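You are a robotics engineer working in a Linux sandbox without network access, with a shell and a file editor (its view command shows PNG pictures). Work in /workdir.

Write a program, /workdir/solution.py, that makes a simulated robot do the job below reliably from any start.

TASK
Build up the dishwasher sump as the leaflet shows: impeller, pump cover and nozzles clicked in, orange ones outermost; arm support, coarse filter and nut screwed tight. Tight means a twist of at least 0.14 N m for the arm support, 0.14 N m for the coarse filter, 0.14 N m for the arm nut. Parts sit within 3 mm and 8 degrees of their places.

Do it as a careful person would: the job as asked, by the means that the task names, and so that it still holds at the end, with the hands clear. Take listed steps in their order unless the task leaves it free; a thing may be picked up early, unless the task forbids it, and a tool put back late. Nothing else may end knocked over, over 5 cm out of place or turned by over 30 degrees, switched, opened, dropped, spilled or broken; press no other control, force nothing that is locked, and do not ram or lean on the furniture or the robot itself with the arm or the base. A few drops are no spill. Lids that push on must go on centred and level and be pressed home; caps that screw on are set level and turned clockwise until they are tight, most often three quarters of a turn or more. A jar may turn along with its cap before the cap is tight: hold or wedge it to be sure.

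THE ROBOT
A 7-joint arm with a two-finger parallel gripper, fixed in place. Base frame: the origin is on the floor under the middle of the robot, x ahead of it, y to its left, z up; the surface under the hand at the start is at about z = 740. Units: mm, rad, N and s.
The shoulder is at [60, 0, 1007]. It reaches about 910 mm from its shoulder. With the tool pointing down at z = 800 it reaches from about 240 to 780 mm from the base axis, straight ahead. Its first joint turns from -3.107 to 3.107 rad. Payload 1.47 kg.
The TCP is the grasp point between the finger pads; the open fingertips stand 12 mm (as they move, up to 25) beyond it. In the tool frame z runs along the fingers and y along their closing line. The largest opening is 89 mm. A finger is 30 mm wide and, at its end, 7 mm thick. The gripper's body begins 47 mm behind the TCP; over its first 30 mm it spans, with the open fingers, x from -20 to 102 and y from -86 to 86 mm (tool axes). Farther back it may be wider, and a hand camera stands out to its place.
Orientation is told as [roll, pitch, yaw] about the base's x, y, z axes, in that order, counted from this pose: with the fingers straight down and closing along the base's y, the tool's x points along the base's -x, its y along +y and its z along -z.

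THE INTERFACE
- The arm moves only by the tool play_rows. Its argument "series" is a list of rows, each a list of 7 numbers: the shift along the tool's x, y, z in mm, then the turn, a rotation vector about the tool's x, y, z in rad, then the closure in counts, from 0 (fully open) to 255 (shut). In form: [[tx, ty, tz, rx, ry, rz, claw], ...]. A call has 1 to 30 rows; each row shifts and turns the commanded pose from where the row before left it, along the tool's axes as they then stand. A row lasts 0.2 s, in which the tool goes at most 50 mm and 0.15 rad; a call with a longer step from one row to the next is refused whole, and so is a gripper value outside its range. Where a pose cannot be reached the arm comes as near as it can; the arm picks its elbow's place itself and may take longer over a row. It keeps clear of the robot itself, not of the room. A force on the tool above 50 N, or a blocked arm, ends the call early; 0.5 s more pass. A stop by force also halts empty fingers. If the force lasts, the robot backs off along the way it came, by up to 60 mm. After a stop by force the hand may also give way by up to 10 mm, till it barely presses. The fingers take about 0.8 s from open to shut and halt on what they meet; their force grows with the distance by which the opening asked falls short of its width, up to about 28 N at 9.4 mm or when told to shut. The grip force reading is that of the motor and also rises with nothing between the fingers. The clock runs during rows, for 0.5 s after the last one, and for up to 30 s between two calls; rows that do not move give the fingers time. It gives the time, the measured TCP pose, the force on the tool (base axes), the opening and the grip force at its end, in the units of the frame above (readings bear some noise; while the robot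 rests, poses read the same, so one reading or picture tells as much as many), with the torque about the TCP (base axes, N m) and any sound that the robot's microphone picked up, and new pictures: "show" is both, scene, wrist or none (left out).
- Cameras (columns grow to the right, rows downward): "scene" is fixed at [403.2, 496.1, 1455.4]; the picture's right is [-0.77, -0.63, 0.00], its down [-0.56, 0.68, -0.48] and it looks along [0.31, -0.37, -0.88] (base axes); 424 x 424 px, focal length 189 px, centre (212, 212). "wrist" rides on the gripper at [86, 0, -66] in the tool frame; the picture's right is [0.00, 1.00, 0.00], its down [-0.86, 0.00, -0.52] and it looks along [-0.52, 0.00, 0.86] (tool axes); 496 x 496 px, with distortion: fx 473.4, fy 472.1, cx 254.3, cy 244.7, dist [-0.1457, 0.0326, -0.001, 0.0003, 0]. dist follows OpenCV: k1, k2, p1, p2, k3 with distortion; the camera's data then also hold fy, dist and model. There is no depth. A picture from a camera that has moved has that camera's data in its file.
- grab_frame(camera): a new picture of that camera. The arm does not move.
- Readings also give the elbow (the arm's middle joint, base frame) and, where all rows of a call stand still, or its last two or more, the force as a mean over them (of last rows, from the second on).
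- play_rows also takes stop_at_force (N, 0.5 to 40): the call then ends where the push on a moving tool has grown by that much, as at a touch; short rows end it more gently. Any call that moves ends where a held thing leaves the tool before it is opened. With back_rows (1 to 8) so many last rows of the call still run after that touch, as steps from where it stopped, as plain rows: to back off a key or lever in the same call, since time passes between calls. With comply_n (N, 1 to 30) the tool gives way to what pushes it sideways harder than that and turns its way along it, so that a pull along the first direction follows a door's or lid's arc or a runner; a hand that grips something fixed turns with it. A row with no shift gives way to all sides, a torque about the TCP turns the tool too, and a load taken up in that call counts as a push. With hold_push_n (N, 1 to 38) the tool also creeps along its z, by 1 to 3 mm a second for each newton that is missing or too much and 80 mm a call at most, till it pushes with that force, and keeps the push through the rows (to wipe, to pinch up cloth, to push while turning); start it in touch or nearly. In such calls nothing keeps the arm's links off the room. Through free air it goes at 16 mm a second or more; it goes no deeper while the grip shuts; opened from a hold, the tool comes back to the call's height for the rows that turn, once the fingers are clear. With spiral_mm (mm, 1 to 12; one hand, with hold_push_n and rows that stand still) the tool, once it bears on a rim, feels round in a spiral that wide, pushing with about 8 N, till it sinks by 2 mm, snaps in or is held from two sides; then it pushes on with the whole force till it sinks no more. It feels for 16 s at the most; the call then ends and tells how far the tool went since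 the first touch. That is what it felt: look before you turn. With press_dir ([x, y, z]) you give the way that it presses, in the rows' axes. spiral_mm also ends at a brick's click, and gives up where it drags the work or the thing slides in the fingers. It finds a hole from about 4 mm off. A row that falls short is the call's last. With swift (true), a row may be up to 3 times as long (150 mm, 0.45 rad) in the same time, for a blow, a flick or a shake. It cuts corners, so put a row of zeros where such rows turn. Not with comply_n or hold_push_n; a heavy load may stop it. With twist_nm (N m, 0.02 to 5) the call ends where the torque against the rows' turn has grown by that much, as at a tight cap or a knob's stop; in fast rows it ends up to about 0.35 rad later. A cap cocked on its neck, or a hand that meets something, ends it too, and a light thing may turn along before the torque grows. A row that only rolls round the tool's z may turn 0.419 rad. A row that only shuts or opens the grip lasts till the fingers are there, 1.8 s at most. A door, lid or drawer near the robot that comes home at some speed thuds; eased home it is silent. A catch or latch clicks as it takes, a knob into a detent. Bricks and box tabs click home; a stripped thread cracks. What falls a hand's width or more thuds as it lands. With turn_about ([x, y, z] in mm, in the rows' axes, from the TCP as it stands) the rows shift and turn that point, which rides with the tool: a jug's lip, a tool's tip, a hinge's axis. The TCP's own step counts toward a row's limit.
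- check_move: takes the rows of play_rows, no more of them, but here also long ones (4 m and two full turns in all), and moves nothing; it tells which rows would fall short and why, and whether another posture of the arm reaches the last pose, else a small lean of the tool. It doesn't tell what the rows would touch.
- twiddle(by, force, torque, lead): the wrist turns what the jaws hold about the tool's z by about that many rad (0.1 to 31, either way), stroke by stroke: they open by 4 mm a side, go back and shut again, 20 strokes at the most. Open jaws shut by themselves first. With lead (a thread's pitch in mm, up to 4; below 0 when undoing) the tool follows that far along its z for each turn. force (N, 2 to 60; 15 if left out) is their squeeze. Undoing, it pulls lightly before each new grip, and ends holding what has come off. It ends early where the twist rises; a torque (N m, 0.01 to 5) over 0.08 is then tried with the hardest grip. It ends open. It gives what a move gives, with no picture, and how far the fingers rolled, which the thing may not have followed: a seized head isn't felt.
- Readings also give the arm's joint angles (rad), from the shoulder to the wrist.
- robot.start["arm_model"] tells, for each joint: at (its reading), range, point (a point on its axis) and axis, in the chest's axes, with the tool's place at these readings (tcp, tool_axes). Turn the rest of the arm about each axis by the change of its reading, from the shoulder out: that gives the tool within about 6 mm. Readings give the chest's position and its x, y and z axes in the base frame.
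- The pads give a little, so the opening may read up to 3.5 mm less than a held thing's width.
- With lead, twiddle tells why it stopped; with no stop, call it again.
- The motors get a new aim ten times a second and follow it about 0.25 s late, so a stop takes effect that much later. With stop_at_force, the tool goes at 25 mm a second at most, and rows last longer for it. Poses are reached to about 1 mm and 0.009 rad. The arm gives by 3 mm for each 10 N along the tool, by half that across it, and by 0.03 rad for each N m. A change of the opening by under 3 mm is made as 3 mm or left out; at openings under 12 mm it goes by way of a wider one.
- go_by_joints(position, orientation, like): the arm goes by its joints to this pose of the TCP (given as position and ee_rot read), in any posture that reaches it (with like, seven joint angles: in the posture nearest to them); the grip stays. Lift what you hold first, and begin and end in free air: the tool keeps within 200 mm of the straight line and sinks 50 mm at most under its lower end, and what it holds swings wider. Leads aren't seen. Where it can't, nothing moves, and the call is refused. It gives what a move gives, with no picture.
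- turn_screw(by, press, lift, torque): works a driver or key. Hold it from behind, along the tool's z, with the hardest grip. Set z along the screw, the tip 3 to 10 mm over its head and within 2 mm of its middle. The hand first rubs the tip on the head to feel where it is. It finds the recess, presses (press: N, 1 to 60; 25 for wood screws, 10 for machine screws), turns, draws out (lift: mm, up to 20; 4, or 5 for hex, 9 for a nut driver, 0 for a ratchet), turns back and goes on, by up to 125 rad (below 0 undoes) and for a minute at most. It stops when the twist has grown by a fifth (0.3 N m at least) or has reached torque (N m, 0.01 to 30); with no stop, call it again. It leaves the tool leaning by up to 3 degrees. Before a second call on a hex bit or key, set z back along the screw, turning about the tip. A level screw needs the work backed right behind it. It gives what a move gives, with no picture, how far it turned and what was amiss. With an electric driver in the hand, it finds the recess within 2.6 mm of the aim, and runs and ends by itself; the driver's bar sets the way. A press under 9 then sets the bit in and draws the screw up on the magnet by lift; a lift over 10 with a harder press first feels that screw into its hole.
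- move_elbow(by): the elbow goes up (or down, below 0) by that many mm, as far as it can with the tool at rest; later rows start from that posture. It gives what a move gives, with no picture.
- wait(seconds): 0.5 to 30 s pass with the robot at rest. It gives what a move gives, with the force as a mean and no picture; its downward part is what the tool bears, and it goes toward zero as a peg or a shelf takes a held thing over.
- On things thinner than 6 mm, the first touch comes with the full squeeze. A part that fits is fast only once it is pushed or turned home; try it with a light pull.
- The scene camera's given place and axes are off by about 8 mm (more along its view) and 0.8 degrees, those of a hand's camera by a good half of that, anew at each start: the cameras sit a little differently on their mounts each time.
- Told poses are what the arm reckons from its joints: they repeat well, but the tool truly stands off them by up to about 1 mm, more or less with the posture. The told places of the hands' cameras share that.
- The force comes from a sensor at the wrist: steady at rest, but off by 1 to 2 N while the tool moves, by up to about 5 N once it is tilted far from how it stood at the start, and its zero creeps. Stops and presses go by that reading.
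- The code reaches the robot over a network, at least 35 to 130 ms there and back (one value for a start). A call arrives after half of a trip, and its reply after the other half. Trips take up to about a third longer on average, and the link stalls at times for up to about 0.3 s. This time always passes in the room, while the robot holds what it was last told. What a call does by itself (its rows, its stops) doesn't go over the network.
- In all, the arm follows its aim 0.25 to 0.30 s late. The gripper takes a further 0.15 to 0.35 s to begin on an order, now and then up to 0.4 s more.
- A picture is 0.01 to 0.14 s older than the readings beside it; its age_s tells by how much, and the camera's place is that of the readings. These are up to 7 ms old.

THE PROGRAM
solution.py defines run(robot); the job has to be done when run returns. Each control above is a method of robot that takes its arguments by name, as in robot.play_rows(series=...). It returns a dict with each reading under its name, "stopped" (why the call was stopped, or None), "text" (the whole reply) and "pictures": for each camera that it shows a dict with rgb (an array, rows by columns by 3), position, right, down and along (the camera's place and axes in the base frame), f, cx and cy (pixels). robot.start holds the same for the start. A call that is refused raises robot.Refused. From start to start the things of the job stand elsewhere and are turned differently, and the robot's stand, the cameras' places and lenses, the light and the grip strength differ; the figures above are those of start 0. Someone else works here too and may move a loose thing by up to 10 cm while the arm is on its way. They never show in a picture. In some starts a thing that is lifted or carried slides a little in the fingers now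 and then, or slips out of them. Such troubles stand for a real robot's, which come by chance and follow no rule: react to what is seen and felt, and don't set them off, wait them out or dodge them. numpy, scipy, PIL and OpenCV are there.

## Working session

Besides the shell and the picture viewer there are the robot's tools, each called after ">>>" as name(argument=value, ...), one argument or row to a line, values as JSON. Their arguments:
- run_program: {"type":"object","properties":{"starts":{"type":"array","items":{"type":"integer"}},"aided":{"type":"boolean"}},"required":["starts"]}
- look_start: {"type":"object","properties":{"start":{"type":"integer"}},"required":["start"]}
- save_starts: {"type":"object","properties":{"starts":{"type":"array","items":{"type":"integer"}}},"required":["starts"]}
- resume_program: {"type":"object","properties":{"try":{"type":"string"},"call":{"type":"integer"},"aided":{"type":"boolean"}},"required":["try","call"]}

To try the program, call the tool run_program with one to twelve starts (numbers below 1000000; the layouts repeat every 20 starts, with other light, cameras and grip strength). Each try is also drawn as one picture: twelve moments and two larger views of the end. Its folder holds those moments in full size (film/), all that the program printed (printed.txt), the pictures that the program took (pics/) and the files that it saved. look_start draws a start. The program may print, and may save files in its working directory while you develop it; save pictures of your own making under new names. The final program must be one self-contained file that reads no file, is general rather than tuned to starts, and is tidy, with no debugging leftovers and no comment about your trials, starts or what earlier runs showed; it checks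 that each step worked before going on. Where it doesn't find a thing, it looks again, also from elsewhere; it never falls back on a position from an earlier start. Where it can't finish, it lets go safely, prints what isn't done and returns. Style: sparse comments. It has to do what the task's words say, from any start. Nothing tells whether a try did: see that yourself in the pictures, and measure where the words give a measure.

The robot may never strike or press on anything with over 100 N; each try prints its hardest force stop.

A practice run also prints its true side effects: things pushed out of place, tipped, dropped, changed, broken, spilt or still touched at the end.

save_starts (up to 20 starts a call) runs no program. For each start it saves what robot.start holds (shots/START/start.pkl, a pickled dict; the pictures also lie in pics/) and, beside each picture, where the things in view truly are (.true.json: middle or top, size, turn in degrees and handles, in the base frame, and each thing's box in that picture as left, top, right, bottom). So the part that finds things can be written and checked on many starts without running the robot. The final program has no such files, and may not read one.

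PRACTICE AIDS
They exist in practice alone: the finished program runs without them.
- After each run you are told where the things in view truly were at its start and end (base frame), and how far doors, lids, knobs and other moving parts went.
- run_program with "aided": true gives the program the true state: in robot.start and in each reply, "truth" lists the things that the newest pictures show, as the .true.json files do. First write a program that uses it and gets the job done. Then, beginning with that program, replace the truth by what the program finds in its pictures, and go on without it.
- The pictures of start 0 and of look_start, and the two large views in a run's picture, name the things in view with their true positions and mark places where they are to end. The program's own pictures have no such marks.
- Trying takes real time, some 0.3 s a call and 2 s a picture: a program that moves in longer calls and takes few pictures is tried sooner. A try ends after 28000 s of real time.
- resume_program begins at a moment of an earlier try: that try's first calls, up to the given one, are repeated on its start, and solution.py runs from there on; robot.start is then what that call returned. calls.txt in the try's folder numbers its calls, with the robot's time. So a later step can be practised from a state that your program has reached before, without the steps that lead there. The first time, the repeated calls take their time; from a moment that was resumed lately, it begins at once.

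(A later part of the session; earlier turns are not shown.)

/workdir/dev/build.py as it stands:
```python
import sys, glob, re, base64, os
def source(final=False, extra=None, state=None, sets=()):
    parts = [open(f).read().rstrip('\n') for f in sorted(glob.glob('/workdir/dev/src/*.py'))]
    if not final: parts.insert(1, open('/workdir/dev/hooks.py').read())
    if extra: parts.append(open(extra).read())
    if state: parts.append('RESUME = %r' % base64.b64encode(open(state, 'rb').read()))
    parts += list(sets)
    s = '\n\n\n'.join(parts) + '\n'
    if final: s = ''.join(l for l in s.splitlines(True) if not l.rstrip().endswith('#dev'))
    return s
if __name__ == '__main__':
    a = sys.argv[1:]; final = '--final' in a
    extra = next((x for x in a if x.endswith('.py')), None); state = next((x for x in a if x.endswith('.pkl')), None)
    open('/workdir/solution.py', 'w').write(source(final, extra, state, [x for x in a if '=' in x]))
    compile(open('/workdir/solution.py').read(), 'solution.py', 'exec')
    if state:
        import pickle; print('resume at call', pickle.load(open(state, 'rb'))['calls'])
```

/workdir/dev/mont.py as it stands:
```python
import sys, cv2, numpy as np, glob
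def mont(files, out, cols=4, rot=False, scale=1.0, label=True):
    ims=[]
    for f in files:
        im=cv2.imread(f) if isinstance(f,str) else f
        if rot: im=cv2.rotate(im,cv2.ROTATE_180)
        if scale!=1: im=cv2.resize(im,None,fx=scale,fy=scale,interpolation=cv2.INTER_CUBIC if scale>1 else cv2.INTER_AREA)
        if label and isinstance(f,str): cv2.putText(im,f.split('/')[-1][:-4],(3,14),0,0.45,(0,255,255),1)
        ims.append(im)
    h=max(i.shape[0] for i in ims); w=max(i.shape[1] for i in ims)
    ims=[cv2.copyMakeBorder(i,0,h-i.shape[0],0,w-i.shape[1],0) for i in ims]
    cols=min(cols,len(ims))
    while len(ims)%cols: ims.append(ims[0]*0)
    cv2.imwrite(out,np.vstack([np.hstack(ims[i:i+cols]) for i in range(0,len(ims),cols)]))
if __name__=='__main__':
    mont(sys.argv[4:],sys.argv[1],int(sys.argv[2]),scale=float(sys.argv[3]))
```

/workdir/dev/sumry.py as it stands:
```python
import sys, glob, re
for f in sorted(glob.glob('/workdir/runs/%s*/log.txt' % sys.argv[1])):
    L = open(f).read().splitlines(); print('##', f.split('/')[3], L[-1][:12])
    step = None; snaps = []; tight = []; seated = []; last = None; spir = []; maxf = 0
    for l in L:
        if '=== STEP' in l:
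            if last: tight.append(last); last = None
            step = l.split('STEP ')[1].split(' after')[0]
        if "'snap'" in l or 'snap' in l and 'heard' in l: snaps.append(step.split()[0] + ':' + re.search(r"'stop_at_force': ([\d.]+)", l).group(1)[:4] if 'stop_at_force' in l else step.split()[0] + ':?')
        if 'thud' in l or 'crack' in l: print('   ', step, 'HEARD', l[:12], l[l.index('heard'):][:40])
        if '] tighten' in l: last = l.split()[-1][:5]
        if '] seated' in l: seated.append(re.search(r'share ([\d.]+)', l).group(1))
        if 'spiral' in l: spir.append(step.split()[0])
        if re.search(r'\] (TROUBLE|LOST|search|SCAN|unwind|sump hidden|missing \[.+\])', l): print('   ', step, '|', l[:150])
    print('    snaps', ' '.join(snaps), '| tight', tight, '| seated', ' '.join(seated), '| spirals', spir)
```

```bash
cd /workdir/dev && python3 sumry.py 039 | tail -80; ls /workdir/runs | tail -15; cat lg.sh
```

```text
## 039_start301 [465 1092]  
    0 diverter disc | [24 96] search diverter disc 2 [ 420.79 -167.71  748.25]
    16 thrust washer | [362 847] TROUBLE the thrust washer did not go in
    snaps 2:20 3:20 10:12 11:12 12:12 13:12 14:12 15:12 | tight ['0.22', '0.229', '0.210'] | seated 0.76 0.65 0.68 0.75 0.54 0.72 0.67 0.70 0.77 0.63 | spirals ['5', '8', '9', '16', '16', '16']
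## 039_start322 [439 1022]  
    9 spray arm | [226 535] search spray arm 2 [310.49 189.29 750.14]
    snaps 2:20 3:28 10:12 11:12 12:12 13:12 14:12 15:12 | tight ['0.24', '0.22', '0.2'] | seated 0.75 0.65 0.70 0.75 0.60 0.75 0.66 0.65 0.83 0.66 | spirals ['0']
## 039_start347 [530 1214]  
    None | [9 21] unwind [ 2.04 -0.52 -1.78  1.51 -0.72  1.01  0.4 ]
    0 diverter disc | [26 101] search diverter disc 2 [ 660.21 -102.28  748.12]
    8 bearing ring | [244 585] TROUBLE the bearing ring did not go in
    snaps 2:28.0 3:28.0 10:12 11:12 12:12 13:12 14:12 15:12 | tight ['0.22', '0.22', '0.22'] | seated 0.70 0.66 0.64 0.62 0.54 0.70 0.64 0.68 0.71 0.57 | spirals ['2', '3', '8', '8', '8', '9', '16', '17']
## 039_start368 [482 1149]  
    None | [9 22] unwind [ 2.02 -0.57 -1.72  1.51 -0.78  1.04  0.43]
    snaps 2:20 3:20 10:12 11:16.7 12:12 13:12 14:12 15:12 | tight ['0.22', '0.22', '0.22'] | seated 0.79 0.65 0.72 0.79 0.56 0.71 0.67 0.72 0.86 0.62 | spirals ['0', '8', '17']
## 039_start389 [467 1096]  
    None | [9 21] unwind [ 2.06 -0.48 -1.83  1.53 -0.66  0.98  0.38]
    4 arm support | [94 243] unwind [ 0.51  1.22 -0.55  1.16 -0.49  1.74  2.29]
    9 spray arm | [223 549] TROUBLE the fingers did not close on the spray arm
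    9 spray arm | [227 561] search spray arm 2 [286.36 -29.84 749.88]
    snaps 2:20 3:20 10:12 11:12 12:12 13:12 14:16.7 15:12 | tight ['0.240', '0.22', '0.22'] | seated 0.76 0.61 0.71 0.80 0.53 0.78 0.70 0.70 0.71 0.69 | spirals ['3', '6', '8', '8', '9', '16']
## 039_start410 [499 1219]  
    6 fine filter | [176 470] TROUBLE the fine filter did not go in
    snaps 2:20 3:20 10:12 11:12 12:12 13:12 14:12 15:12 | tight ['0.22', '0.23', '0.22'] | seated 0.78 0.68 0.73 0.79 0.60 0.76 0.68 0.67 0.77 0.69 | spirals ['6', '6', '8', '16']
## 039_start432 [510 1180]  
    None | [1 1] unwind [-2.05 -0.71  1.28  1.55  0.69  1.77  2.46]
    6 fine filter | [166 398] TROUBLE a move was stopped in row 4: the held thing left the tool; the commanded pose is now the measured one
    6 fine filter | [167 400] LOST fine filter [ 454.37 -507.89  961.01]
    6 fine filter | [170 405] search fine filter 2 [ 496.06 -413.51  779.23]
    6 fine filter | [200 496] TROUBLE the fine filter did not go in
    snaps 2:28.0 3:28 10:12 11:12 12:12 13:12 14:12 15:12 | tight ['0.22', '0.22', '0.22'] | seated 0.80 0.68 0.70 0.75 0.61 0.74 0.70 0.71 0.80 0.68 | spirals ['3', '6', '6', '8', '8', '9', '16']
## 039_start454 [490 1107]  
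    None | [9 21] unwind [ 2.03 -0.56 -1.73  1.51 -0.76  1.03  0.42]
    12 orange nozzle | [315 705] TROUBLE the orange nozzle did not click in
    snaps 2:20 3:28 10:12 11:12 12:12 13:12 14:12 15:12 | tight ['0.23', '0.210', '0.22'] | seated 0.67 0.63 0.63 0.70 0.49 0.66 0.65 0.62 0.77 0.61 | spirals ['3', '8', '16']
## 039_start475 [369 1005]  
    8 bearing ring | [227 532] TROUBLE a move was stopped in row 5: the held thing left the tool; the commanded pose is now the measured one
    8 bearing ring | [228 533] LOST bearing ring [555.56 373.07 840.93]
    8 bearing ring | [231 538] search bearing ring 2 []
    8 bearing ring | [239 560] unwind [ 2.24 -0.77 -1.51  1.49 -1.04  1.19  0.53]
    8 bearing ring | [245 575] search bearing ring 12 []
    8 bearing ring | [268 676] SCAN #69 bearing ring [0.0, 0.0, 0.0, 0.0, 0.19] at [-38.13  11.86  89.78] ERR [ 179.18 -262.16   75.41] tilt 26.4/0.0 yaw -2.0/-121.0
    8 bearing ring | [277 707] unwind [ 2.37 -0.64 -1.64  1.49 -0.88  1.1   0.47]
    8 bearing ring | [282 719] search bearing ring 12 []
    8 bearing ring | [282 719] TROUBLE the bearing ring was not found
    8 bearing ring | [290 740] unwind [ 2.24 -0.74 -1.54  1.49 -1.    1.17  0.52]
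    8 bearing ring | [296 755] search bearing ring 12 []
    8 bearing ring | [311 815] SCAN #71 bearing ring [0.24, 0.0, 0.0, 0.2, 0.08] at [ 62.72  -0.85 109.73] ERR [ 142.67 -356.96   95.36] tilt 2.0/0.0 yaw -103.8/-121.0
    8 bearing ring | [320 850] unwind [ 2.35 -0.59 -1.68  1.52 -0.81  1.04  0.44]
    8 bearing ring | [325 862] search bearing ring 12 []
    8 bearing ring | [325 862] TROUBLE the bearing ring was not found
    8 bearing ring | [333 884] unwind [ 2.24 -0.74 -1.55  1.49 -1.    1.17  0.52]
    8 bearing ring | [339 898] search bearing ring 12 []
    8 bearing ring | [354 960] SCAN #73 bearing ring [0.26, 0.0, 0.0, 0.08, 0.21] at [ 62.2   -1.52 110.92] ERR [ 142.48 -356.5    96.54] tilt 5.1/0.0 yaw -103.7/-121.0
    8 bearing ring | [363 990] unwind [ 2.37 -0.59 -1.69  1.5  -0.81  1.06  0.45]
    8 bearing ring | [368 1002] search bearing ring 12 []
    8 bearing ring | [368 1002] TROUBLE the bearing ring was not found
    snaps 2:20 3:20 | tight ['0.22', '0.22'] | seated 0.85 0.68 0.74 0.75 0.60 0.76 | spirals ['1', '2']
## 039_start499 [501 1187]  
    None | [1 1] unwind [ 1.33 -0.8  -0.9   1.89 -0.61  1.78 -2.68]
    0 diverter disc | [39 145] TROUBLE the diverter disc has turned in its seat
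    0 diverter disc | [40 147] unwind [ 2.13 -0.41 -2.14  2.09 -0.46  0.87 -0.27]
    10 blue nozzle | [274 667] search blue nozzle 2 [333.09   2.45 747.82]
    snaps 2:20 3:28.0 10:12 11:16.7 12:12 13:12 14:12 15:12 | tight ['0.22', '0.22', '0.199'] | seated 0.74 0.78 0.67 0.71 0.78 0.58 0.70 0.65 0.70 0.70 0.67 | spirals ['0', '2', '5', '8', '16']
037_start253
037_start256
037_start257
037_start258
038_start250
039_start301
039_start322
039_start347
039_start368
039_start389
039_start410
039_start432
039_start454
039_start475
039_start499
#!/bin/bash
# lg.sh RUN FROM TO: compact log of calls FROM..TO
awk -v a=$2 -v b=$3 '{n=substr($1,2)+0; if (n>=a && n<=b) print}' /workdir/runs/$1/log.txt | grep -v "\] way \|\] landed" | sed "s/play_ //; s/'series': //; s/stop_at_force/saf/; s/, 'show': 'wrist'/ pic/; s/; the commanded pose.*//; s/the force on the tool chang//; s/  */ /g; s/ moved \[[^]]*\]//" | cut -c1-${4:-190}
```

```bash
cd /workdir/dev && wc -l src/*; ls /workdir/runs/039_start475 | head -100; cat /workdir/runs/039_start475/printed.txt | cut -c1-220 | tail -120
```

```text
   105 src/a_base.py
   191 src/b_shapes.py
   148 src/c_arm.py
   213 src/d_vision.py
   307 src/e_find.py
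   321 src/f_plan.py
   314 src/g_work.py
   427 src/h_job.py
  2026 total
calls.txt
film
film.png
log.txt
o001.pkl
o001_measure_diverterdisc.jpg
o002.pkl
o002_still_diverterdisc.jpg
o003.pkl
o003_sunk_diverterdisc.jpg
o004.pkl
o004_slid_diverterdisc.jpg
o005.pkl
o005_base_sump.jpg
o006.pkl
o006_seated_diverterdisc.jpg
o007.pkl
o007_measure_checkvalve.jpg
o008.pkl
o008_still_checkvalve.jpg
o009.pkl
o009_sunk_checkvalve.jpg
o010.pkl
o010_slid_checkvalve.jpg
o011.pkl
o011_base_sump.jpg
o012.pkl
o012_here_checkvalve.jpg
o013.pkl
o013_there_checkvalve.jpg
o014.pkl
o014_seated_checkvalve.jpg
o015.pkl
o015_measure_impeller.jpg
o016.pkl
o016_still_impeller.jpg
o017.pkl
o017_sunk_impeller.jpg
o018.pkl
o018_slid_impeller.jpg
o019.pkl
o019_base_sump.jpg
o020.pkl
o020_here_impeller.jpg
o021.pkl
o021_there_impeller.jpg
o022.pkl
o022_measure_pumpcover.jpg
o023.pkl
o023_still_pumpcover.jpg
o024.pkl
o024_sunk_pumpcover.jpg
o025.pkl
o025_slid_pumpcover.jpg
o026.pkl
o026_base_sump.jpg
o027.pkl
o027_measure_armsupport.jpg
o028.pkl
o028_still_armsupport.jpg
o029.pkl
o029_sunk_armsupport.jpg
o030.pkl
o030_slid_armsupport.jpg
o031.pkl
o031_measure_armsupport.jpg
o032.pkl
o032_still_armsupport.jpg
o033.pkl
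o033_sunk_armsupport.jpg
o034.pkl
o034_slid_armsupport.jpg
o035.pkl
o035_measure_armsupport.jpg
o036.pkl
o036_still_armsupport.jpg
o037.pkl
o037_sunk_armsupport.jpg
o038.pkl
o038_slid_armsupport.jpg
o039.pkl
o039_base_sump.jpg
o040.pkl
o040_seated_armsupport.jpg
o041.pkl
o041_measure_filterscreen.jpg
o042.pkl
o042_still_filterscreen.jpg
o043.pkl
o043_sunk_filterscreen.jpg
o044.pkl
o044_slid_filterscreen.jpg
o045.pkl
o045_base_sump.jpg
o046.pkl
o046_seated_filterscreen.jpg
o047.pkl
o047_measure_finefilter.jpg
o048.pkl
o048_still_finefilter.jpg
Trying again, as a move was stopped in row 5: the held thing left the tool; the commanded pose is now the measured one.
The bearing ring has slipped out of the fingers.
Trying again, as the bearing ring was not found.
Trying again, as the bearing ring was not found.
Stopped, as the bearing ring was not found. Not done: bearing ring, spray arm, blue nozzle, blue nozzle, orange nozzle, blue nozzle, blue nozzle, orange nozzle, thrust washer, arm nut
```

```bash
cd /workdir/dev && bash lg.sh 039_start475 218 250 260; ls /workdir/runs/039_start475 | tail -70
```

```text
[218 516] . {1} p [681.7, 212.5, 859.8] F [-0.5 -0.9 2.5] T [0.0, 0.03, 0.03] w 19.9 
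[219 518] . {4} p [682.1, 212.0, 904.3] F [-0.1 -0.2 -0.3] T [0.04, 0.01, 0.01] w 19.9 
[220 519] . {1 pic} p [682.3, 212.1, 904.6] F [-0. -0. -0.3] T [0.02, 0.0, 0.01] w 19.9 
[220 519] seated #66 coarse filter share 0.76 tool [ 0.05 -0.01 -0.32] rot [ 0. 0. -0.43] ERR [0.5 0.35 0.54] tilt 0.0/0.0 yaw -35.9/144.0
[220 519] === STEP 8 bearing ring after call 220 cpu 57
[220 519] route bearing ring [425.5 524.59 745.62] Hold(width=36, low=2, high=10, across=None, along=0.0) 0.0 1.3517404292127995 None False
[221 520] . {1} p [682.3, 212.2, 904.6] F [ 0. -0. -0.4] T [0.01, 0.01, 0.01] w 49.9 
[222 524] . {15 pic} p [425.5, 524.2, 812.0] F [-0.1 -0. -0.3] T [0.0, 0.03, 0.01] w 49.9 
[222 524] measure #67 bearing ring share 0.75 tool [-0.55 -0.55 0. ] rot [0. 0. 0.] ERR [-0.25 0.39 0.62] tilt 0.0/0.0 yaw 0.0/-99.0
[223 525] . {1} p [423.9, 523.9, 798.2] F [-0.3 0. -0.7] T [0.0, -0.02, 0.0] w 49.9 
[224 527] . {6, 'saf': 9} p [425.0, 523.4, 767.4] F [ 0.1 0. -0.2] T [-0.01, 0.01, 0.0] w 49.9 
[225 529] . {1} p [425.0, 523.5, 767.6] F [ 0.1 0. -0.1] T [0.0, 0.02, -0.01] w 35.2 
[226 530] . {3} p [424.5, 522.5, 807.6] F [ 0.3 -0.2 -0.5] T [0.04, 0.05, 0.0] w 35.2 
[227 532] . {14 pic} p [555.4, 372.9, 862.6] F [-0.2 0.4 -0.1] T [-0.02, 0.01, 0.02] w 0.0 STOP in row 5: the held thing left the tool
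[227 532] TROUBLE a move was stopped in row 5: the held thing left the tool
[228 533] . {3} p [555.0, 372.6, 862.9] F [ 0.1 -0. -0.3] T [0.02, 0.03, 0.01] w 0.0 
[228 533] LOST bearing ring [555.56 373.07 840.93]
[229 535] . {1} p [555.0, 372.6, 862.9] F [ 0.2 -0. -0.3] T [-0.01, 0.03, 0.01] w 50.4 
[230 536] . {6 pic} p [540.3, 308.9, 1024.1] F [-0.2 -0.9 0.1] T [0.05, 0.0, 0.03] w 50.4 
[231 538] . {4 pic} p [490.2, 375.7, 1024.5] F [-0.3 -0.4 -0.2] T [0.08, 0.04, 0.04] w 50.4 
[231 538] search bearing ring 2 []
[232 544] . {19 pic} p [-84.3, 342.0, 1140.1] F [-0.2 -0.7 -0.2] T [0.02, 0.03, 0.02] w 50.4 
[233 546] . {8 pic} p [157.1, 359.3, 1139.9] F [ 0.5 -0.7 -0.1] T [0.06, -0.01, 0.01] w 50.4 
[234 548] . {8 pic} p [357.3, 223.4, 1139.8] F [ 0.4 -0.8 -0.2] T [0.05, -0.01, 0.04] w 50.4 
[235 551] . {8 pic} p [432.1, -6.9, 1140.6] F [ 0.3 -1.1 -0.3] T [0.09, 0.02, 0.03] w 50.4 
[236 553] . {8 pic} p [348.5, -232.8, 1139.0] F [ 0. -0.6 -0.4] T [0.04, 0.04, 0.01] w 50.4 
[237 555] . {9 pic} p [536.1, -442.0, 1130.2] F [ 0.8 -0.9 -0.4] T [-0.01, 0.04, 0.0] w 50.4 
[238 558] . {9 pic} p [681.6, -188.2, 1130.5] F [ 0.5 -0.3 -0.5] T [0.06, 0.01, 0.04] w 50.4 
[239 560] . {9 pic} p [700.1, 102.1, 1130.3] F [ 0.4 -0.4 -0.3] T [0.11, 0.05, 0.08] w 50.4 
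[239 560] unwind [ 2.24 -0.77 -1.51 1.49 -1.04 1.19 0.53]
[240 563] . {6} p [524.6, 73.0, 1120.9] F [-0.5 -0.8 -0.5] T [0.08, 0.07, 0.07] w 50.4 
[241 565] . go_by [ 0.16 -0.03 0. 1.75 0. 1.42 -0. ] p [524.1, 74.2, 1080.1] F [ 0. -0.1 -0.3] T [0.0, 0.01, 0.0] w 50.4 
[242 568] . {10 pic} p [592.3, 373.4, 1129.0] F [ 0.3 -0.4 0. ] T [0.08, 0.08, 0.08] w 50.4 
[243 570] . {9 pic} p [374.7, 568.6, 1129.5] F [-0.1 -0.6 -0.1] T [0.08, 0.07, 0.07] w 50.4 
[244 572] . {9 pic} p [93.7, 648.7, 1129.0] F [-0.3 -0.7 -0.2] T [0.06, 0.05, 0.04] w 50.4 
[245 575] . {9 pic} p [-194.3, 598.0, 1129.1] F [-0.5 -0.4 -0.3] T [0.03, 0.01, 0.01] w 50.4 
[245 575] search bearing ring 12 []
[246 583] . {29 pic} p [699.3, 74.4, 1023.4] F [ 0.3 -1.1 -0.3] T [0.05, 0.01, 0.03] w 50.4 
[247 584] . {4 pic} p [684.4, 156.8, 1023.4] F [ 0.3 -0.3 -0.3] T [0.1, 0.07, 0.05] w 50.4 
[248 586] . {3 pic} p [659.0, 193.7, 1022.9] F [-0. -0.2 -0.4] T [0.08, 0.04, 0.06] w 50.4 
[249 587] . {4 pic} p [628.6, 270.8, 1023.0] F [ 0.1 -0.4 -0.3] T [0.1, 0.02, 0.04] w 50.4 
[250 589] . {7 pic} p [550.2, 109.1, 1023.0] F [ 0. -0.8 -0.3] T [0.08, 0.04, 0.05] w 50.4 
o045.pkl
o045_base_sump.jpg
o046.pkl
o046_seated_filterscreen.jpg
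o047.pkl
o047_measure_finefilter.jpg
o048.pkl
o048_still_finefilter.jpg
o049.pkl
o049_sunk_finefilter.jpg
o050.pkl
o050_slid_finefilter.jpg
o051.pkl
o051_measure_finefilter.jpg
o052.pkl
o052_still_finefilter.jpg
o053.pkl
o053_sunk_finefilter.jpg
o054.pkl
o054_slid_finefilter.jpg
o055.pkl
o055_base_sump.jpg
o056.pkl
o056_seated_finefilter.jpg
o057.pkl
o057_measure_coarsefilter.jpg
o058.pkl
o058_still_coarsefilter.jpg
o059.pkl
o059_sunk_coarsefilter.jpg
o060.pkl
o060_slid_coarsefilter.jpg
o061.pkl
o061_measure_coarsefilter.jpg
o062.pkl
o062_still_coarsefilter.jpg
o063.pkl
o063_sunk_coarsefilter.jpg
o064.pkl
o064_slid_coarsefilter.jpg
o065.pkl
o065_base_sump.jpg
o066.pkl
o066_seated_coarsefilter.jpg
o067.pkl
o067_measure_bearingring.jpg
o068.pkl
o068_base_sump.jpg
o070.pkl
o070_base_sump.jpg
o072.pkl
o072_base_sump.jpg
pics
printed.txt
s069.jpg
s069.pkl
s071.jpg
s071.pkl
s073.jpg
s073.pkl
solution.py
state00.pkl
state01.pkl
state02.pkl
state03.pkl
state04.pkl
state05.pkl
state06.pkl
state07.pkl
state08.pkl
```

View /workdir/runs/039_start475/film.png

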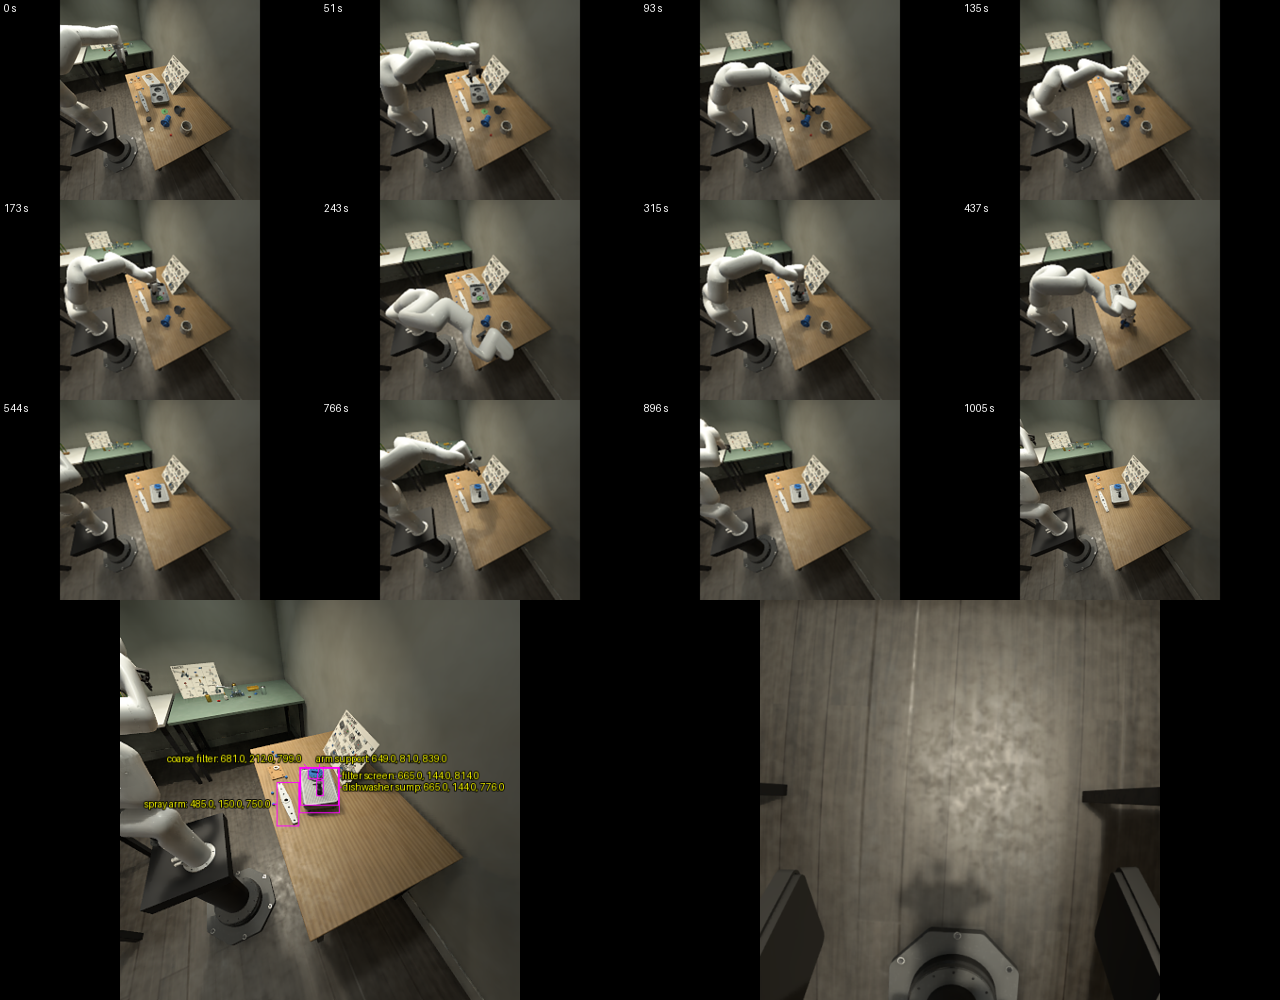

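```bash
cd /workdir/dev && cat src/h_job.py
```

```text
class Step(NamedTuple):
    """A part, its seat on its base and how far it goes in. From its catch on, it clicks in by force or is screwed."""
    part: str
    seat: tuple
    travel: float
    catch: float = 0.0
    force: float = 0.0
    pitch: float = 0.0
    base: str = 'sump'


STEPS = [
    Step('diverter disc', (*NECK, 36.2), 14),
    Step('check valve', (*DRAIN, 34.2), 8),
    Step('impeller', (*PUMP, 36.2), 11, 1.1, force=20),
    Step('pump cover', (*PUMP, 36.2), 18, 1.1, force=20),
    Step('arm support', (*NECK, 42.8), 11, 6, pitch=3),
    Step('filter screen', (0, 0, 66), 91),
    Step('fine filter', (*WELL, 4.4), 76),
    Step('coarse filter', (*WELL, 8), 83, 4, pitch=4),
    Step('bearing ring', (*NECK, 106), 51),
    Step('spray arm', (*NECK, 116), 41),
    *(Step('orange nozzle' if jet == JETS[-1] else 'blue nozzle', (side * jet, 0, 9), 7, 7, force=12, base='spray arm')
      for side in (-1, 1) for jet in JETS),
    Step('thrust washer', (*NECK, 136), 21),
    Step('arm nut', (*NECK, 144.3), 12.5, 7.7, pitch=1.25),
]
TIGHT = np.linspace(0.22, 0.165, 14)


class Job(Handler):
    """Goes through the leaflet's steps."""

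    def __init__(self, robot):
        super().__init__(robot)
        self.done = self.searches = 0

    @property
    def sump(self):
        return self.named('sump')[0]

    def seats(self, step):
        period = SHAPES[step.part].period if not step.pitch else 0
        place = self.named(step.base)[0].pose.out(np.array(step.seat, float))
        return [Pose(place, turn(Z * yaw)) for yaw in self.sump.pose.yaw + np.arange(0, 6.2, period or np.pi / 12)]

    def seat_under(self, body, step):
        """The seat, if the part already stands in it."""
        seat = min(self.seats(step), key=lambda seat: abs(wrap(seat.yaw - body.pose.yaw)))
        turned = body.shape.period and not step.pitch and abs(wrap(seat.yaw - body.pose.yaw)) > 0.08
        x, y, z = body.pose.p - seat.p
        home = np.hypot(x, y) < 2.5 and z < step.catch + 2.5 and body.pose.axis[2] > 0.995
        return seat if home and not turned else None

    def in_sump(self, step):
        """The part, if it has fallen on to the sump or close beside it."""
        sides = (0, 80, 0), (-110, 0, 0), (0, -80, 0), (110, 0, 0)
        views = [view for side in sides for view in self.look_round(self.sump.pose.out(np.array(side)))]
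        if not views:
            return None
        self.fit_sump(views[0])
        if any(body.carrier for body in self.named('spray arm')):
            self.fit_spray_arm(views[-1])
        self.arm.grip(OPEN)
        scan, seat = Scan(self.eye, self.wood, step.part), self.seats(step)[0]
        fits = [scan.over_seat(seat, step, self.look_closely(seat.p + Z * scan.shape.height) + views)]
        for spot in scan.spots(self.sump, views) if scan.shape.radius < 40 else []:
            if fits[-1][1] < 0.57:
                fits.append(scan.at_spot(spot, self.look_closely(spot) or views))
        scan.body.pose, merit = max(fits, key=lambda fit: fit[1])
        scan_done(self, scan, fits, views)  #dev
        if merit < 0.48:
            return None
        self.eye.bodies.append(scan.body)
        return scan.body

    def search(self, step):
        """Looks round the part's last place, in the sump and all over the table; false finds change the order."""
        near = self.last_seen.pop(step.part, None)
        ways = [lambda: self.on_table(step.part, self.survey(13)), lambda: self.on_table(step.part, self.survey(-6))]
        ways.insert(int(near is None or norm((near - self.sump.middle)[:2]) > 250), lambda: self.in_sump(step))
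        if near is not None:
            ways.insert(0, lambda: self.on_table(step.part, self.look_round(near)))
        first, self.searches = self.searches // 3, self.searches + 1
        for way in ways[first:] + ways[:first]:
            if body := way():
                return body
        raise Trouble(f'the {step.part} was not found')

    def choose(self, step):
        """A loose part for the step, and its route; None if it already stands in its seat."""
        parts = sorted((body for body in self.named(step.part) if body.carrier is None),
                       key=lambda body: norm(body.middle - self.arm.pose.p))
        if step.part in self.last_seen or not parts:
            parts.insert(0, self.search(step))
        for body in parts:
            if not step.catch and self.seat_under(body, step):
                return body, None
            if route := self.planner(body).route(self.seats(step)):
                log('route', body.name, body.middle, route[0].hold, np.degrees(route[0].lean), route[0].cost, route[1] and route[1].p, route[2])  #dev
                return body, route
        raise Trouble(f'there is no way to take the {step.part}')

    def fit_sump(self, view):
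        """Measures the sump, which may have crept; tells whether it is there."""
        sump = self.sump
        if len(self.eye.outline(sump, sump.pose, view)) < 60:
            log('sump hidden')  #dev
            return True
        for reach, least in (1.2, 0.6), (5, 0.5), (14, 0.42):
            moves = np.array([slide(X, 1), slide(Y, 1), spin(Z, 1 / 120)])
            pose, share = self.eye.fit(sump, [view], reach * moves)
            if reach > 10:
                pose, share = self.eye.fit(sump, [view], 5 * moves, pose)
            report('base', self, sump, pose, share, view)  #dev
            if share > least:
                sump.pose = pose
                return True
        return False

    def find_sump(self):
        """Finds the sump after it was moved; what is mounted in it goes along."""
        sump, before = self.sump, self.sump.pose
        for look in (lambda: self.look_round(sump.middle), lambda: self.survey(13)):
            fits, views = [(0.3, before)], look()
            chart = views and Chart(views, self.wood, self.level, self.table)
            for sump.pose in chart.seeds(sump.shape, (0,), [], 2) if chart else []:
                if abs(wrap(sump.pose.yaw - before.yaw)) < 1.5:
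                    fits.append((chart.weigh(self.eye, sump), sump.pose))
            sump.pose = max(fits, key=lambda fit: fit[0])[1]
            log('find sump', len(views), [fit[0] for fit in fits], sump.middle, sump.pose.yaw)  #dev
            if sump.pose is not before:
                return

    def fit_spray_arm(self, view):
        """Measures how the spray arm has turned and tipped on its spindle."""
        body = self.named('spray arm')[0]
        tip, shifts = spin(body.pose.R[:, 1], 0.05), [slide(X, 1), slide(Y, 1)]
        for moves, fine, least in (([spin(Z, 0.12), tip], shifts, 0.5),
                                   ([spin(Z, 0.1), *np.multiply(shifts, 5)], [tip], 0.5),
                                   ([spin(Z, 1.5), tip], shifts, 0.35)):
            pose, share = self.eye.fit(body, [view], moves, fine=[*fine, slide(Z, 0.7)])
            report('base', self, body, pose, share, view)  #dev
            if share > least:
                body.pose = pose
                return
        raise Trouble('the spray arm is not where it should be')

    def bring(self, body, step):
        """Takes the held part over its seat and measures both; gives the seat."""
        base = self.named(step.base)[0]
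        places = self.planner(body).places(self.grasp, self.seats(step), 0.5 * bool(step.pitch))
        seats = [seat for _, seat in places[:4]]
        i, view = self.travel(*((seat + Z * (step.travel + 25)) @ body.local.inverse() for seat in seats))
        local = base.pose.inverse() @ seats[i]
        self.measure_load(view)
        if not self.fit_sump(view):
            self.set_aside()
            self.find_sump()
            raise Trouble('the sump is not where it should be')
        if step.base == 'spray arm':
            self.fit_spray_arm(view)
        return base.pose @ local

    def lower(self, body, goal, step):
        """Lets the part down until it bears at the goal; it feels for the opening if it lands on a rim."""
        tool = goal @ body.local.inverse()
        self.check(self.arm.move(tool + Z * (step.travel - step.catch + 6), 10, 0))
        for attempt in range(3):
            if attempt:
                self.arm.play([], 5, hold_push_n=9, spiral_mm=4, press_dir=(-Z @ self.arm.pose.R).tolist())
                tool = self.arm.pose + Z * min(goal.p[2] - body.pose.p[2], 0)
            touched = self.arm.move(tool + Z * -5, 4, stop_at_force=4)['stopped']
            log('contact', body.pose.p - goal.p)  #dev
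            if not touched or not self.holding():
                break
            if body.pose.p[2] < goal.p[2] + 1.6 or self.slid_to(body, goal):
                return
        raise Trouble(f'the {body.name} did not go in')

    def slid_to(self, body, goal):
        """Whether the part, having slid in the fingers, is at the goal although the hand is not."""
        view, moves = self.look(), [slide(X, 1.2), slide(Y, 1.2)]
        here = self.eye.fit(body, [view], moves)
        there = self.eye.fit(body, [view], moves, goal)
        report('here', self, body, *here, view)  #dev
        report('there', self, body, *there, view)  #dev
        if there[1] > max(here[1] + 0.1, 0.4):
            body.pose = there[0]
            return True
        return False

    def slide_in(self, body, seat):
        """Lands a nozzle beside its hole and slides it there, as a touch on the rim would spin the spray arm."""
        outward = flat(bearing(seat.p - self.named('spray arm')[0].pose.p))
        tool = seat @ body.local.inverse() + 8 * outward
        self.check(self.arm.move(tool + Z * 12, 10, 1))
        if not self.arm.move(tool + Z * -12, 3, stop_at_force=3)['stopped'] or not self.holding():
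            raise Trouble(f'the {body.name} did not meet the spray arm')
        log('contact', body.pose.p - seat.p)  #dev
        self.arm.move(self.arm.pose + (seat.p - outward - body.pose.p) * [1, 1, 0], 1.2, 1)
        log('slid', body.pose.p - seat.p)  #dev

    def push(self, force):
        """Pushes down, leaning inward as the arm gives outward; tells whether a snap was heard."""
        way = 0.13 * flat(bearing(self.chain.base - self.arm.pose.p)) - Z
        self.arm.move(self.arm.pose + 30 * way, 1.2, 0, stop_at_force=force)
        return 'snap' in self.arm.heard

    def push_on_top(self, body, seat):
        """Lets go and pushes with the shut fingers, which bear more than the grip; tells whether a snap was heard."""
        self.release()
        body.pose = seat
        self.arm.grip(0)
        self.check(self.arm.move(Pose(seat.out(Z * (body.shape.height + fingertip(0) + 6)), self.arm.pose.R), 10, 1))
        snapped = self.push(28) or self.push(38)
        self.arm.move(self.arm.pose + Z * 40)
        return snapped

    def press(self, body, seat, step):
        """Pushes the part, harder and harder, until it snaps in, and lets go."""
        if TIP_TEST and step.base == 'sump': self.push(10); return log('TIP', self.push_on_top(body, seat))  #dev
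        if any(self.push(step.force * share) for share in (0.5, 0.7, 1, 1.4)):
            log('in', body.pose.p - seat.p)  #dev
            self.release()
        elif step.base != 'sump' or not self.push_on_top(body, seat):
            raise Trouble(f'the {body.name} did not click in')

    def wind(self, seat, angle, pitch, **options):
        """Turns clockwise round the seat and down along its thread, with a light push."""
        start = self.arm.aim + Z * (self.arm.pose.p[2] - self.arm.aim.p[2] - 1.8)
        angles = np.linspace(0, angle, int(angle / 0.08) + 2)[1:]
        poses = [start.turned(turn(-Z * a), seat.p) + Z * (-pitch * a / (2 * np.pi)) for a in angles]
        stopped = self.arm.follow(poses, 0, **options)['stopped']
        if self.arm.width < self.grasp.hold.width - 5:
            raise Trouble(f'the fingers lost the {self.held.name}')
        return stopped

    def screw(self, body, seat, step):
        """Turns the part, stroke by stroke, until it is tight; less twist will do once the sump turns along."""
        self.arm.play([], 2)
        slack = self.arm.twist
        for _ in range(int(8 + 5 * step.catch / step.pitch)):
            if self.arm.q[6] > 2.3:
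                self.regrip(body, seat)
            stopped = self.wind(seat, min(2.4 - self.arm.q[6], 2.3), step.pitch, twist_nm=0.12)
            log('screw', self.arm.q[6], body.pose.p - seat.p, self.arm.twist - slack)  #dev
            for tight in TIGHT if stopped or self.arm.twist > slack + 0.1 else []:
                self.wind(seat, 0.04, step.pitch)
                log('tighten', self.arm.q[6], body.pose.p - seat.p, self.arm.twist - slack)  #dev
                if self.arm.twist > slack + tight:
                    return
        raise Trouble(f'the {body.name} did not get tight')

    def regrip(self, body, seat):
        """Lets go of the part, turns back and takes it again, centred on its seat."""
        keyed = bool(body.shape.period)
        back = np.pi if keyed else 4.3
        body.ride(None)
        body.pose = Pose([*seat.p[:2], max(body.pose.p[2], seat.p[2])], turn(Z * body.pose.yaw))
        tool = Pose(body.pose.out(self.grasp.tool.p), turn(Z * back) @ swing(self.arm.pose.axis, -Z) @ self.arm.pose.R)
        self.arm.grip(self.grasp.hold.opened(46 if keyed else 10))
        self.arm.move(Pose(tool.p, self.arm.pose.R), rest=0)
        self.arm.play(np.tile([0, 0, 0, 0, 0, -back / 12], (12, 1)), 1)
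        self.arm.settle()
        self.arm.move(tool, rest=1)
        self.arm.grip(0)
        body.ride(self.arm)
        probe(self, 'regrip')  #dev

    def insert(self, body, step):
        """Brings the held part to its seat, as far as the catch; gives the seat."""
        seat = self.bring(body, step)
        if step.base == 'sump':
            self.lower(body, seat + Z * step.catch, step)
        elif abs(self.jet_angle(step)) < 0.45:
            self.slide_in(body, seat)
        else:
            raise Trouble('the spray arm has turned away')
        return seat

    def fasten(self, body, seat, step):
        """Presses or screws the held part home, if it needs that, and lets go; it never pulls at a thread."""
        if step.force:
            self.press(body, seat, step)
        elif step.pitch:
            try:
                self.screw(body, seat, step)
            except Trouble:
                self.forget(body)
                raise
            finally:
                self.release()
            seat = seat.turned(turn(Z * (body.pose.yaw - seat.yaw)), seat.p)
        else:
            log('in', body.pose.p - seat.p)  #dev
            self.release()
        body.pose = seat
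        self.mount(body, step)

    def mount(self, body, step):
        """Counts the part as built in, once it has clicked or is seen in its seat."""
        if not step.force:
            view = self.look()
            spins = [spin(Z, 0.05)] * bool(body.shape.period)
            pose, share = self.eye.fit(body, [view], [slide(X, 1.5), slide(Y, 1.5), slide(Z, 1.5), *spins])
            report('seated', self, body, pose, share, view)  #dev
            if share < 0.33:
                self.forget(body)
                raise Trouble(f'the {body.name} is not in its seat')
            if body.shape.period > np.pi and abs(wrap(pose.yaw - body.pose.yaw)) > 0.1:
                body.pose = pose
                raise Trouble(f'the {body.name} has turned in its seat')
        body.fast = bool(step.pitch)
        body.ride(self.named(step.base)[0])

    def turn_spray_arm(self, yaw):
        """Turns the spray arm on its spindle."""
        body = self.named('spray arm')[0]
        space = self.space(body, *(other for other in self.eye.bodies if other.carrier is body))
        angle = wrap(yaw - body.pose.yaw)
        both_ways = angle, angle - np.sign(angle) * 2 * np.pi
        for grasp, by in itertools.product(self.planner(body).grasps((0,)), both_ways):
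            tool = body.pose @ grasp.tool
            poses = [tool.turned(turn(Z * a), body.pose.p) for a in np.linspace(0, by, 28)]
            tips = np.vstack([pose.out(grasp.tool.into(np.outer([-156, 156], X) + 25 * Z)) for pose in poses])
            if (space.reachable(poses, self.chain.solve(tool)) and space.round_points(tips) > 12
                    and min(space.round_hand(pose, grasp.opening) for pose in poses) > 2):
                break
        else:
            raise Trouble('there is no room to turn the spray arm')
        self.arm.grip(grasp.opening)
        view = self.travel(tool.back(self.hover_distance(body, grasp)))[1]
        self.fit_sump(view)
        self.fit_spray_arm(view)
        self.close_on(body, grasp)
        by += wrap(yaw - body.pose.yaw - by)
        angles = np.linspace(0, by, int(abs(by) / 0.1) + 2)[1:]
        self.arm.follow([self.arm.aim.turned(turn(Z * a), body.pose.p) for a in angles])
        self.release()
        body.ride(self.sump)

    def jet_angle(self, step):
        """How far the spray arm has to turn for the nozzle's hole to lie over the sump, where it can be pressed on."""
        return wrap(self.sump.pose.yaw + np.pi * (step.seat[0] > 0) - self.named('spray arm')[0].pose.yaw)

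    def bring_jet_round(self, step):
        body = self.named('spray arm')[0]
        if not any(other.carrier is body for other in self.eye.bodies):
            body.pose = body.pose.turned(turn(Z * np.pi * round(self.jet_angle(step) / np.pi)), body.middle)
        if abs(self.jet_angle(step)) > 0.3:
            self.turn_spray_arm(body.pose.yaw + self.jet_angle(step))

    def carry_out(self, step):
        """Gets the part into the fingers the right way up, by way of the table if need be, and builds it in."""
        if step.base == 'spray arm':
            self.bring_jet_round(step)
        for _ in range(8):
            body, route = self.choose(step)
            seat, self.arm.heard = self.seat_under(body, step), ''
            if route is None:
                body.pose = seat
                return body.ride(self.sump)
            if not self.take(body, route.grasp):
                continue
            if route.dragged:
                self.drag(route.rest)
                continue
            if seat and not route.rest:
                return self.fasten(body, seat, step)
            self.lift(40 + step.travel * (norm((body.middle - self.seats(step)[0].p)[:2]) < 25))
            if not route.rest:
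                return self.fasten(body, self.insert(body, step), step)
            self.put_down(route.rest)
        raise Trouble(f'the {step.part} could not be taken up')

    def finish(self):
        """Sets the spray arm along the sump, and takes the hand away."""
        body = self.named('spray arm')[0]
        self.arm.move(self.arm.pose + Z * 60, rest=0)
        self.fit_spray_arm(self.look())
        if abs(wrap(body.pose.yaw - self.sump.pose.yaw, np.pi)) > 0.06:
            self.turn_spray_arm(body.pose.yaw + wrap(self.sump.pose.yaw - body.pose.yaw, np.pi))
        self.arm.move(self.arm.pose + Z * (self.level + 330 - self.arm.pose.p[2]))

    def persist(self, action, *arguments):
        """Tries an action several times, each time from an empty hand."""
        for tries_left in reversed(range(4)):
            try:
                self.set_aside()
                return action(*arguments)
            except Trouble as trouble:
                log('TROUBLE', trouble)  #dev
                if not tries_left:
                    raise
                print(f'Trying again, as {trouble}.')

    def work(self):
        self.explore()
        while self.done < len(STEPS):
            checkpoint(self)  #dev
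            self.persist(self.carry_out, STEPS[self.done])
            self.done, self.searches = self.done + 1, 0
        checkpoint(self)  #dev
        self.persist(self.finish)

    def give_up(self, trouble):
        """Lets go of a held part only where it rests, and tells what is left."""
        with contextlib.suppress(Trouble):
            self.set_aside()
        with contextlib.suppress(Trouble):
            if self.held:
                self.arm.move(self.arm.pose + Z * (self.level - 5 - self.held.skin()[:, 2].min()), 5, stop_at_force=3)
                self.release()
            self.arm.move(self.arm.pose + Z * 80)
        left = ', '.join(step.part for step in STEPS[self.done:]) or 'the last check'
        print(f'Stopped, as {trouble}. Not done: {left}')


def run(robot):
    robot = patched(robot)  #dev
    job = Job(robot)
    resume(job)  #dev
    try:
        job.work()
    except Trouble as trouble:
        job.give_up(trouble)
```

```bash
cd /workdir/runs/039_start475; ls pics | head -20; ls pics | wc -l; grep -n "" calls.txt | sed -n 225,235p | cut -c1-200; cd /workdir/dev; cat off.py; grep -n "truth" /workdir/dev/*.py | head
```

```text
000_scene.json
000_scene.png
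000_wrist.json
000_wrist.png
002_wrist.json
002_wrist.png
003_wrist.json
003_wrist.png
005_wrist.json
005_wrist.png
006_wrist.json
006_wrist.png
007_wrist.json
007_wrist.png
009_wrist.json
009_wrist.png
010_wrist.json
010_wrist.png
011_wrist.json
011_wrist.png
348
225:225 529.1 s play_rows
226:226 530.3 s play_rows
227:227 532.0 s play_rows
228:228 533.1 s play_rows
229:229 534.7 s play_rows
230:230 536.5 s play_rows
231:231 538.0 s play_rows
232:232 543.9 s play_rows
233:233 546.1 s play_rows
234:234 548.4 s play_rows
235:235 550.6 s play_rows
import sys, glob, json, time; sys.path.insert(0, '/workdir/dev')
import build, os; open('/workdir/dev/sol%d.tmp' % os.getpid(), 'w').write(build.source()); os.replace('/workdir/dev/sol%d.tmp' % os.getpid(), '/workdir/dev/sol.py')
from sol import *
import sol
from mont import mont
def load(f, eye):
    d = pickle.load(open(f, 'rb')); v = View(d['pic'], Pose(d['p'], d['R']), d['width'], eye); v.d = d; return v
def fitsize(im, s):
    f = s / max(im.shape[:2]); return cv2.resize(im, None, fx=f, fy=f, interpolation=cv2.INTER_AREA if f < 1 else cv2.INTER_CUBIC)
NAMES = {'dishwasher sump': 'sump', 'pump impeller': 'impeller'}
MOUNTS = pickle.load(open('/workdir/tmp/mounts.pkl', 'rb'))
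def scene(d):
    eye = Eye(); eye.mount = Pose(*MOUNTS[d]); eye.calibrated = True
    T = json.load(open(d + '/truth.json'))
    for t in T: t['name'] = NAMES.get(t['name'], t['name'])
    return eye, T, [load(f, eye) for f in sorted(glob.glob(d + '/v*.pkl'))]
DIRS = sorted(glob.glob('/workdir/runs/01[01]_start*'))
class _Rob:
    class Refused(Exception): pass
def job_from(f, q=None):
    """A job (without a robot) and the view, from a report's pickle."""
    d = pickle.load(open(f, 'rb')); s = d['state']; r = _Rob()
    r.start = {**s['start'], 't': 0, 'position': d['p'], 'ee_rot': Rotation.from_matrix(d['R'] @ DOWN).as_euler('xyz'), 'joint angles': np.zeros(7), 'width': d['width'], 'force': [0, 0, 0], 'ft_torque': [0, 0, 0]}
    job = Job(r); job.start = s['start']; restore(job, s); job.done = s['done']; job.arm.q = job.chain.solve(job.arm.pose)
    job.held = next((b for b in job.eye.bodies if b.carrier is job.arm), None)
    v = View(d['pic'], job.arm.pose, d['width'], job.eye); TRUTH['now'] = d['truth']
    return job, v, None if d['body'] is None else job.eye.bodies[d['body']]
def pic_views(run, eye, first=1, count=12, width=88.8):
    out = []
    for f in sorted(glob.glob(run + '/pics/*_wrist.json'))[first:first + count]:
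        j = json.load(open(f)); pic = dict(j); pic['rgb'] = cv2.imread(f[:-4] + 'png')[..., ::-1].copy()
        cam = Pose(j['position'], Rotation.from_matrix(np.array([j['right'], j['down'], j['along']]).T).as_matrix())
        out.append(View(pic, cam @ CAMERA.inverse(), width, eye))
    return out
/workdir/dev/hooks.py:16:    if reply.get('pictures'): TRUTH['now'] = reply.get('truth')
/workdir/dev/hooks.py:19:    known = ('stopped', 'text', 't', 'position', 'ee_rot', 'force', 'mean force', 'ft_torque', 'width', 'grasp_force', 'joint angles', 'elbow', "joints allow a turn about the tool's z of", 'pictures', 'chest position', 'chest axes', 'truth')
/workdir/dev/hooks.py:23:    pickle.dump(dict(pic=reply['pictures']['wrist'], p=arm.pose.p, R=arm.pose.R, q=arm.q, width=arm.width, truth=reply.get('truth')), open(name + '.pkl', 'wb'))
/workdir/dev/hooks.py:50:    pickle.dump(dict(pic=view.picture, p=view.tool.p, R=view.tool.R, width=view.width, state=state_of(job), body=job.eye.bodies.index(body) if body in job.eye.bodies else None, truth=TRUTH.get('now')), open('o%03d.pkl' % _N[0], 'wb'))
/workdir/dev/hooks.py:87:def _pack(v): return dict(pic=v.picture, p=v.tool.p, R=v.tool.R, width=v.width, truth=getattr(v, 'truth', None))
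/workdir/dev/hooks.py:90:    TRUTH['now'] = [t for v in allv for t in getattr(v, 'truth', None) or [] if not any(norm(k.middle - t['centre']) < 5 for k in job.named(b.name))]
/workdir/dev/lib0.py:36:        pickle.dump(dict(pic=pic, p=s.p, R=s.R, truth=o.get('truth')), open('%s.pkl' % (name or 'v%03d' % s.n), 'wb'))
/workdir/dev/lib1.py:23:        s.truth = {}
/workdir/dev/lib1.py:68:        for t in o.get('truth') or []: s.truth[(t['name'], tuple(t['centre']))] = t
/workdir/dev/lib1.py:69:        pickle.dump(dict(pic=pic, p=s.mp, R=s.mR, q=s.q, width=s.o['width'], truth=o.get('truth')), open('%s.pkl' % (name or 'v%03d' % s.n), 'wb'))
```

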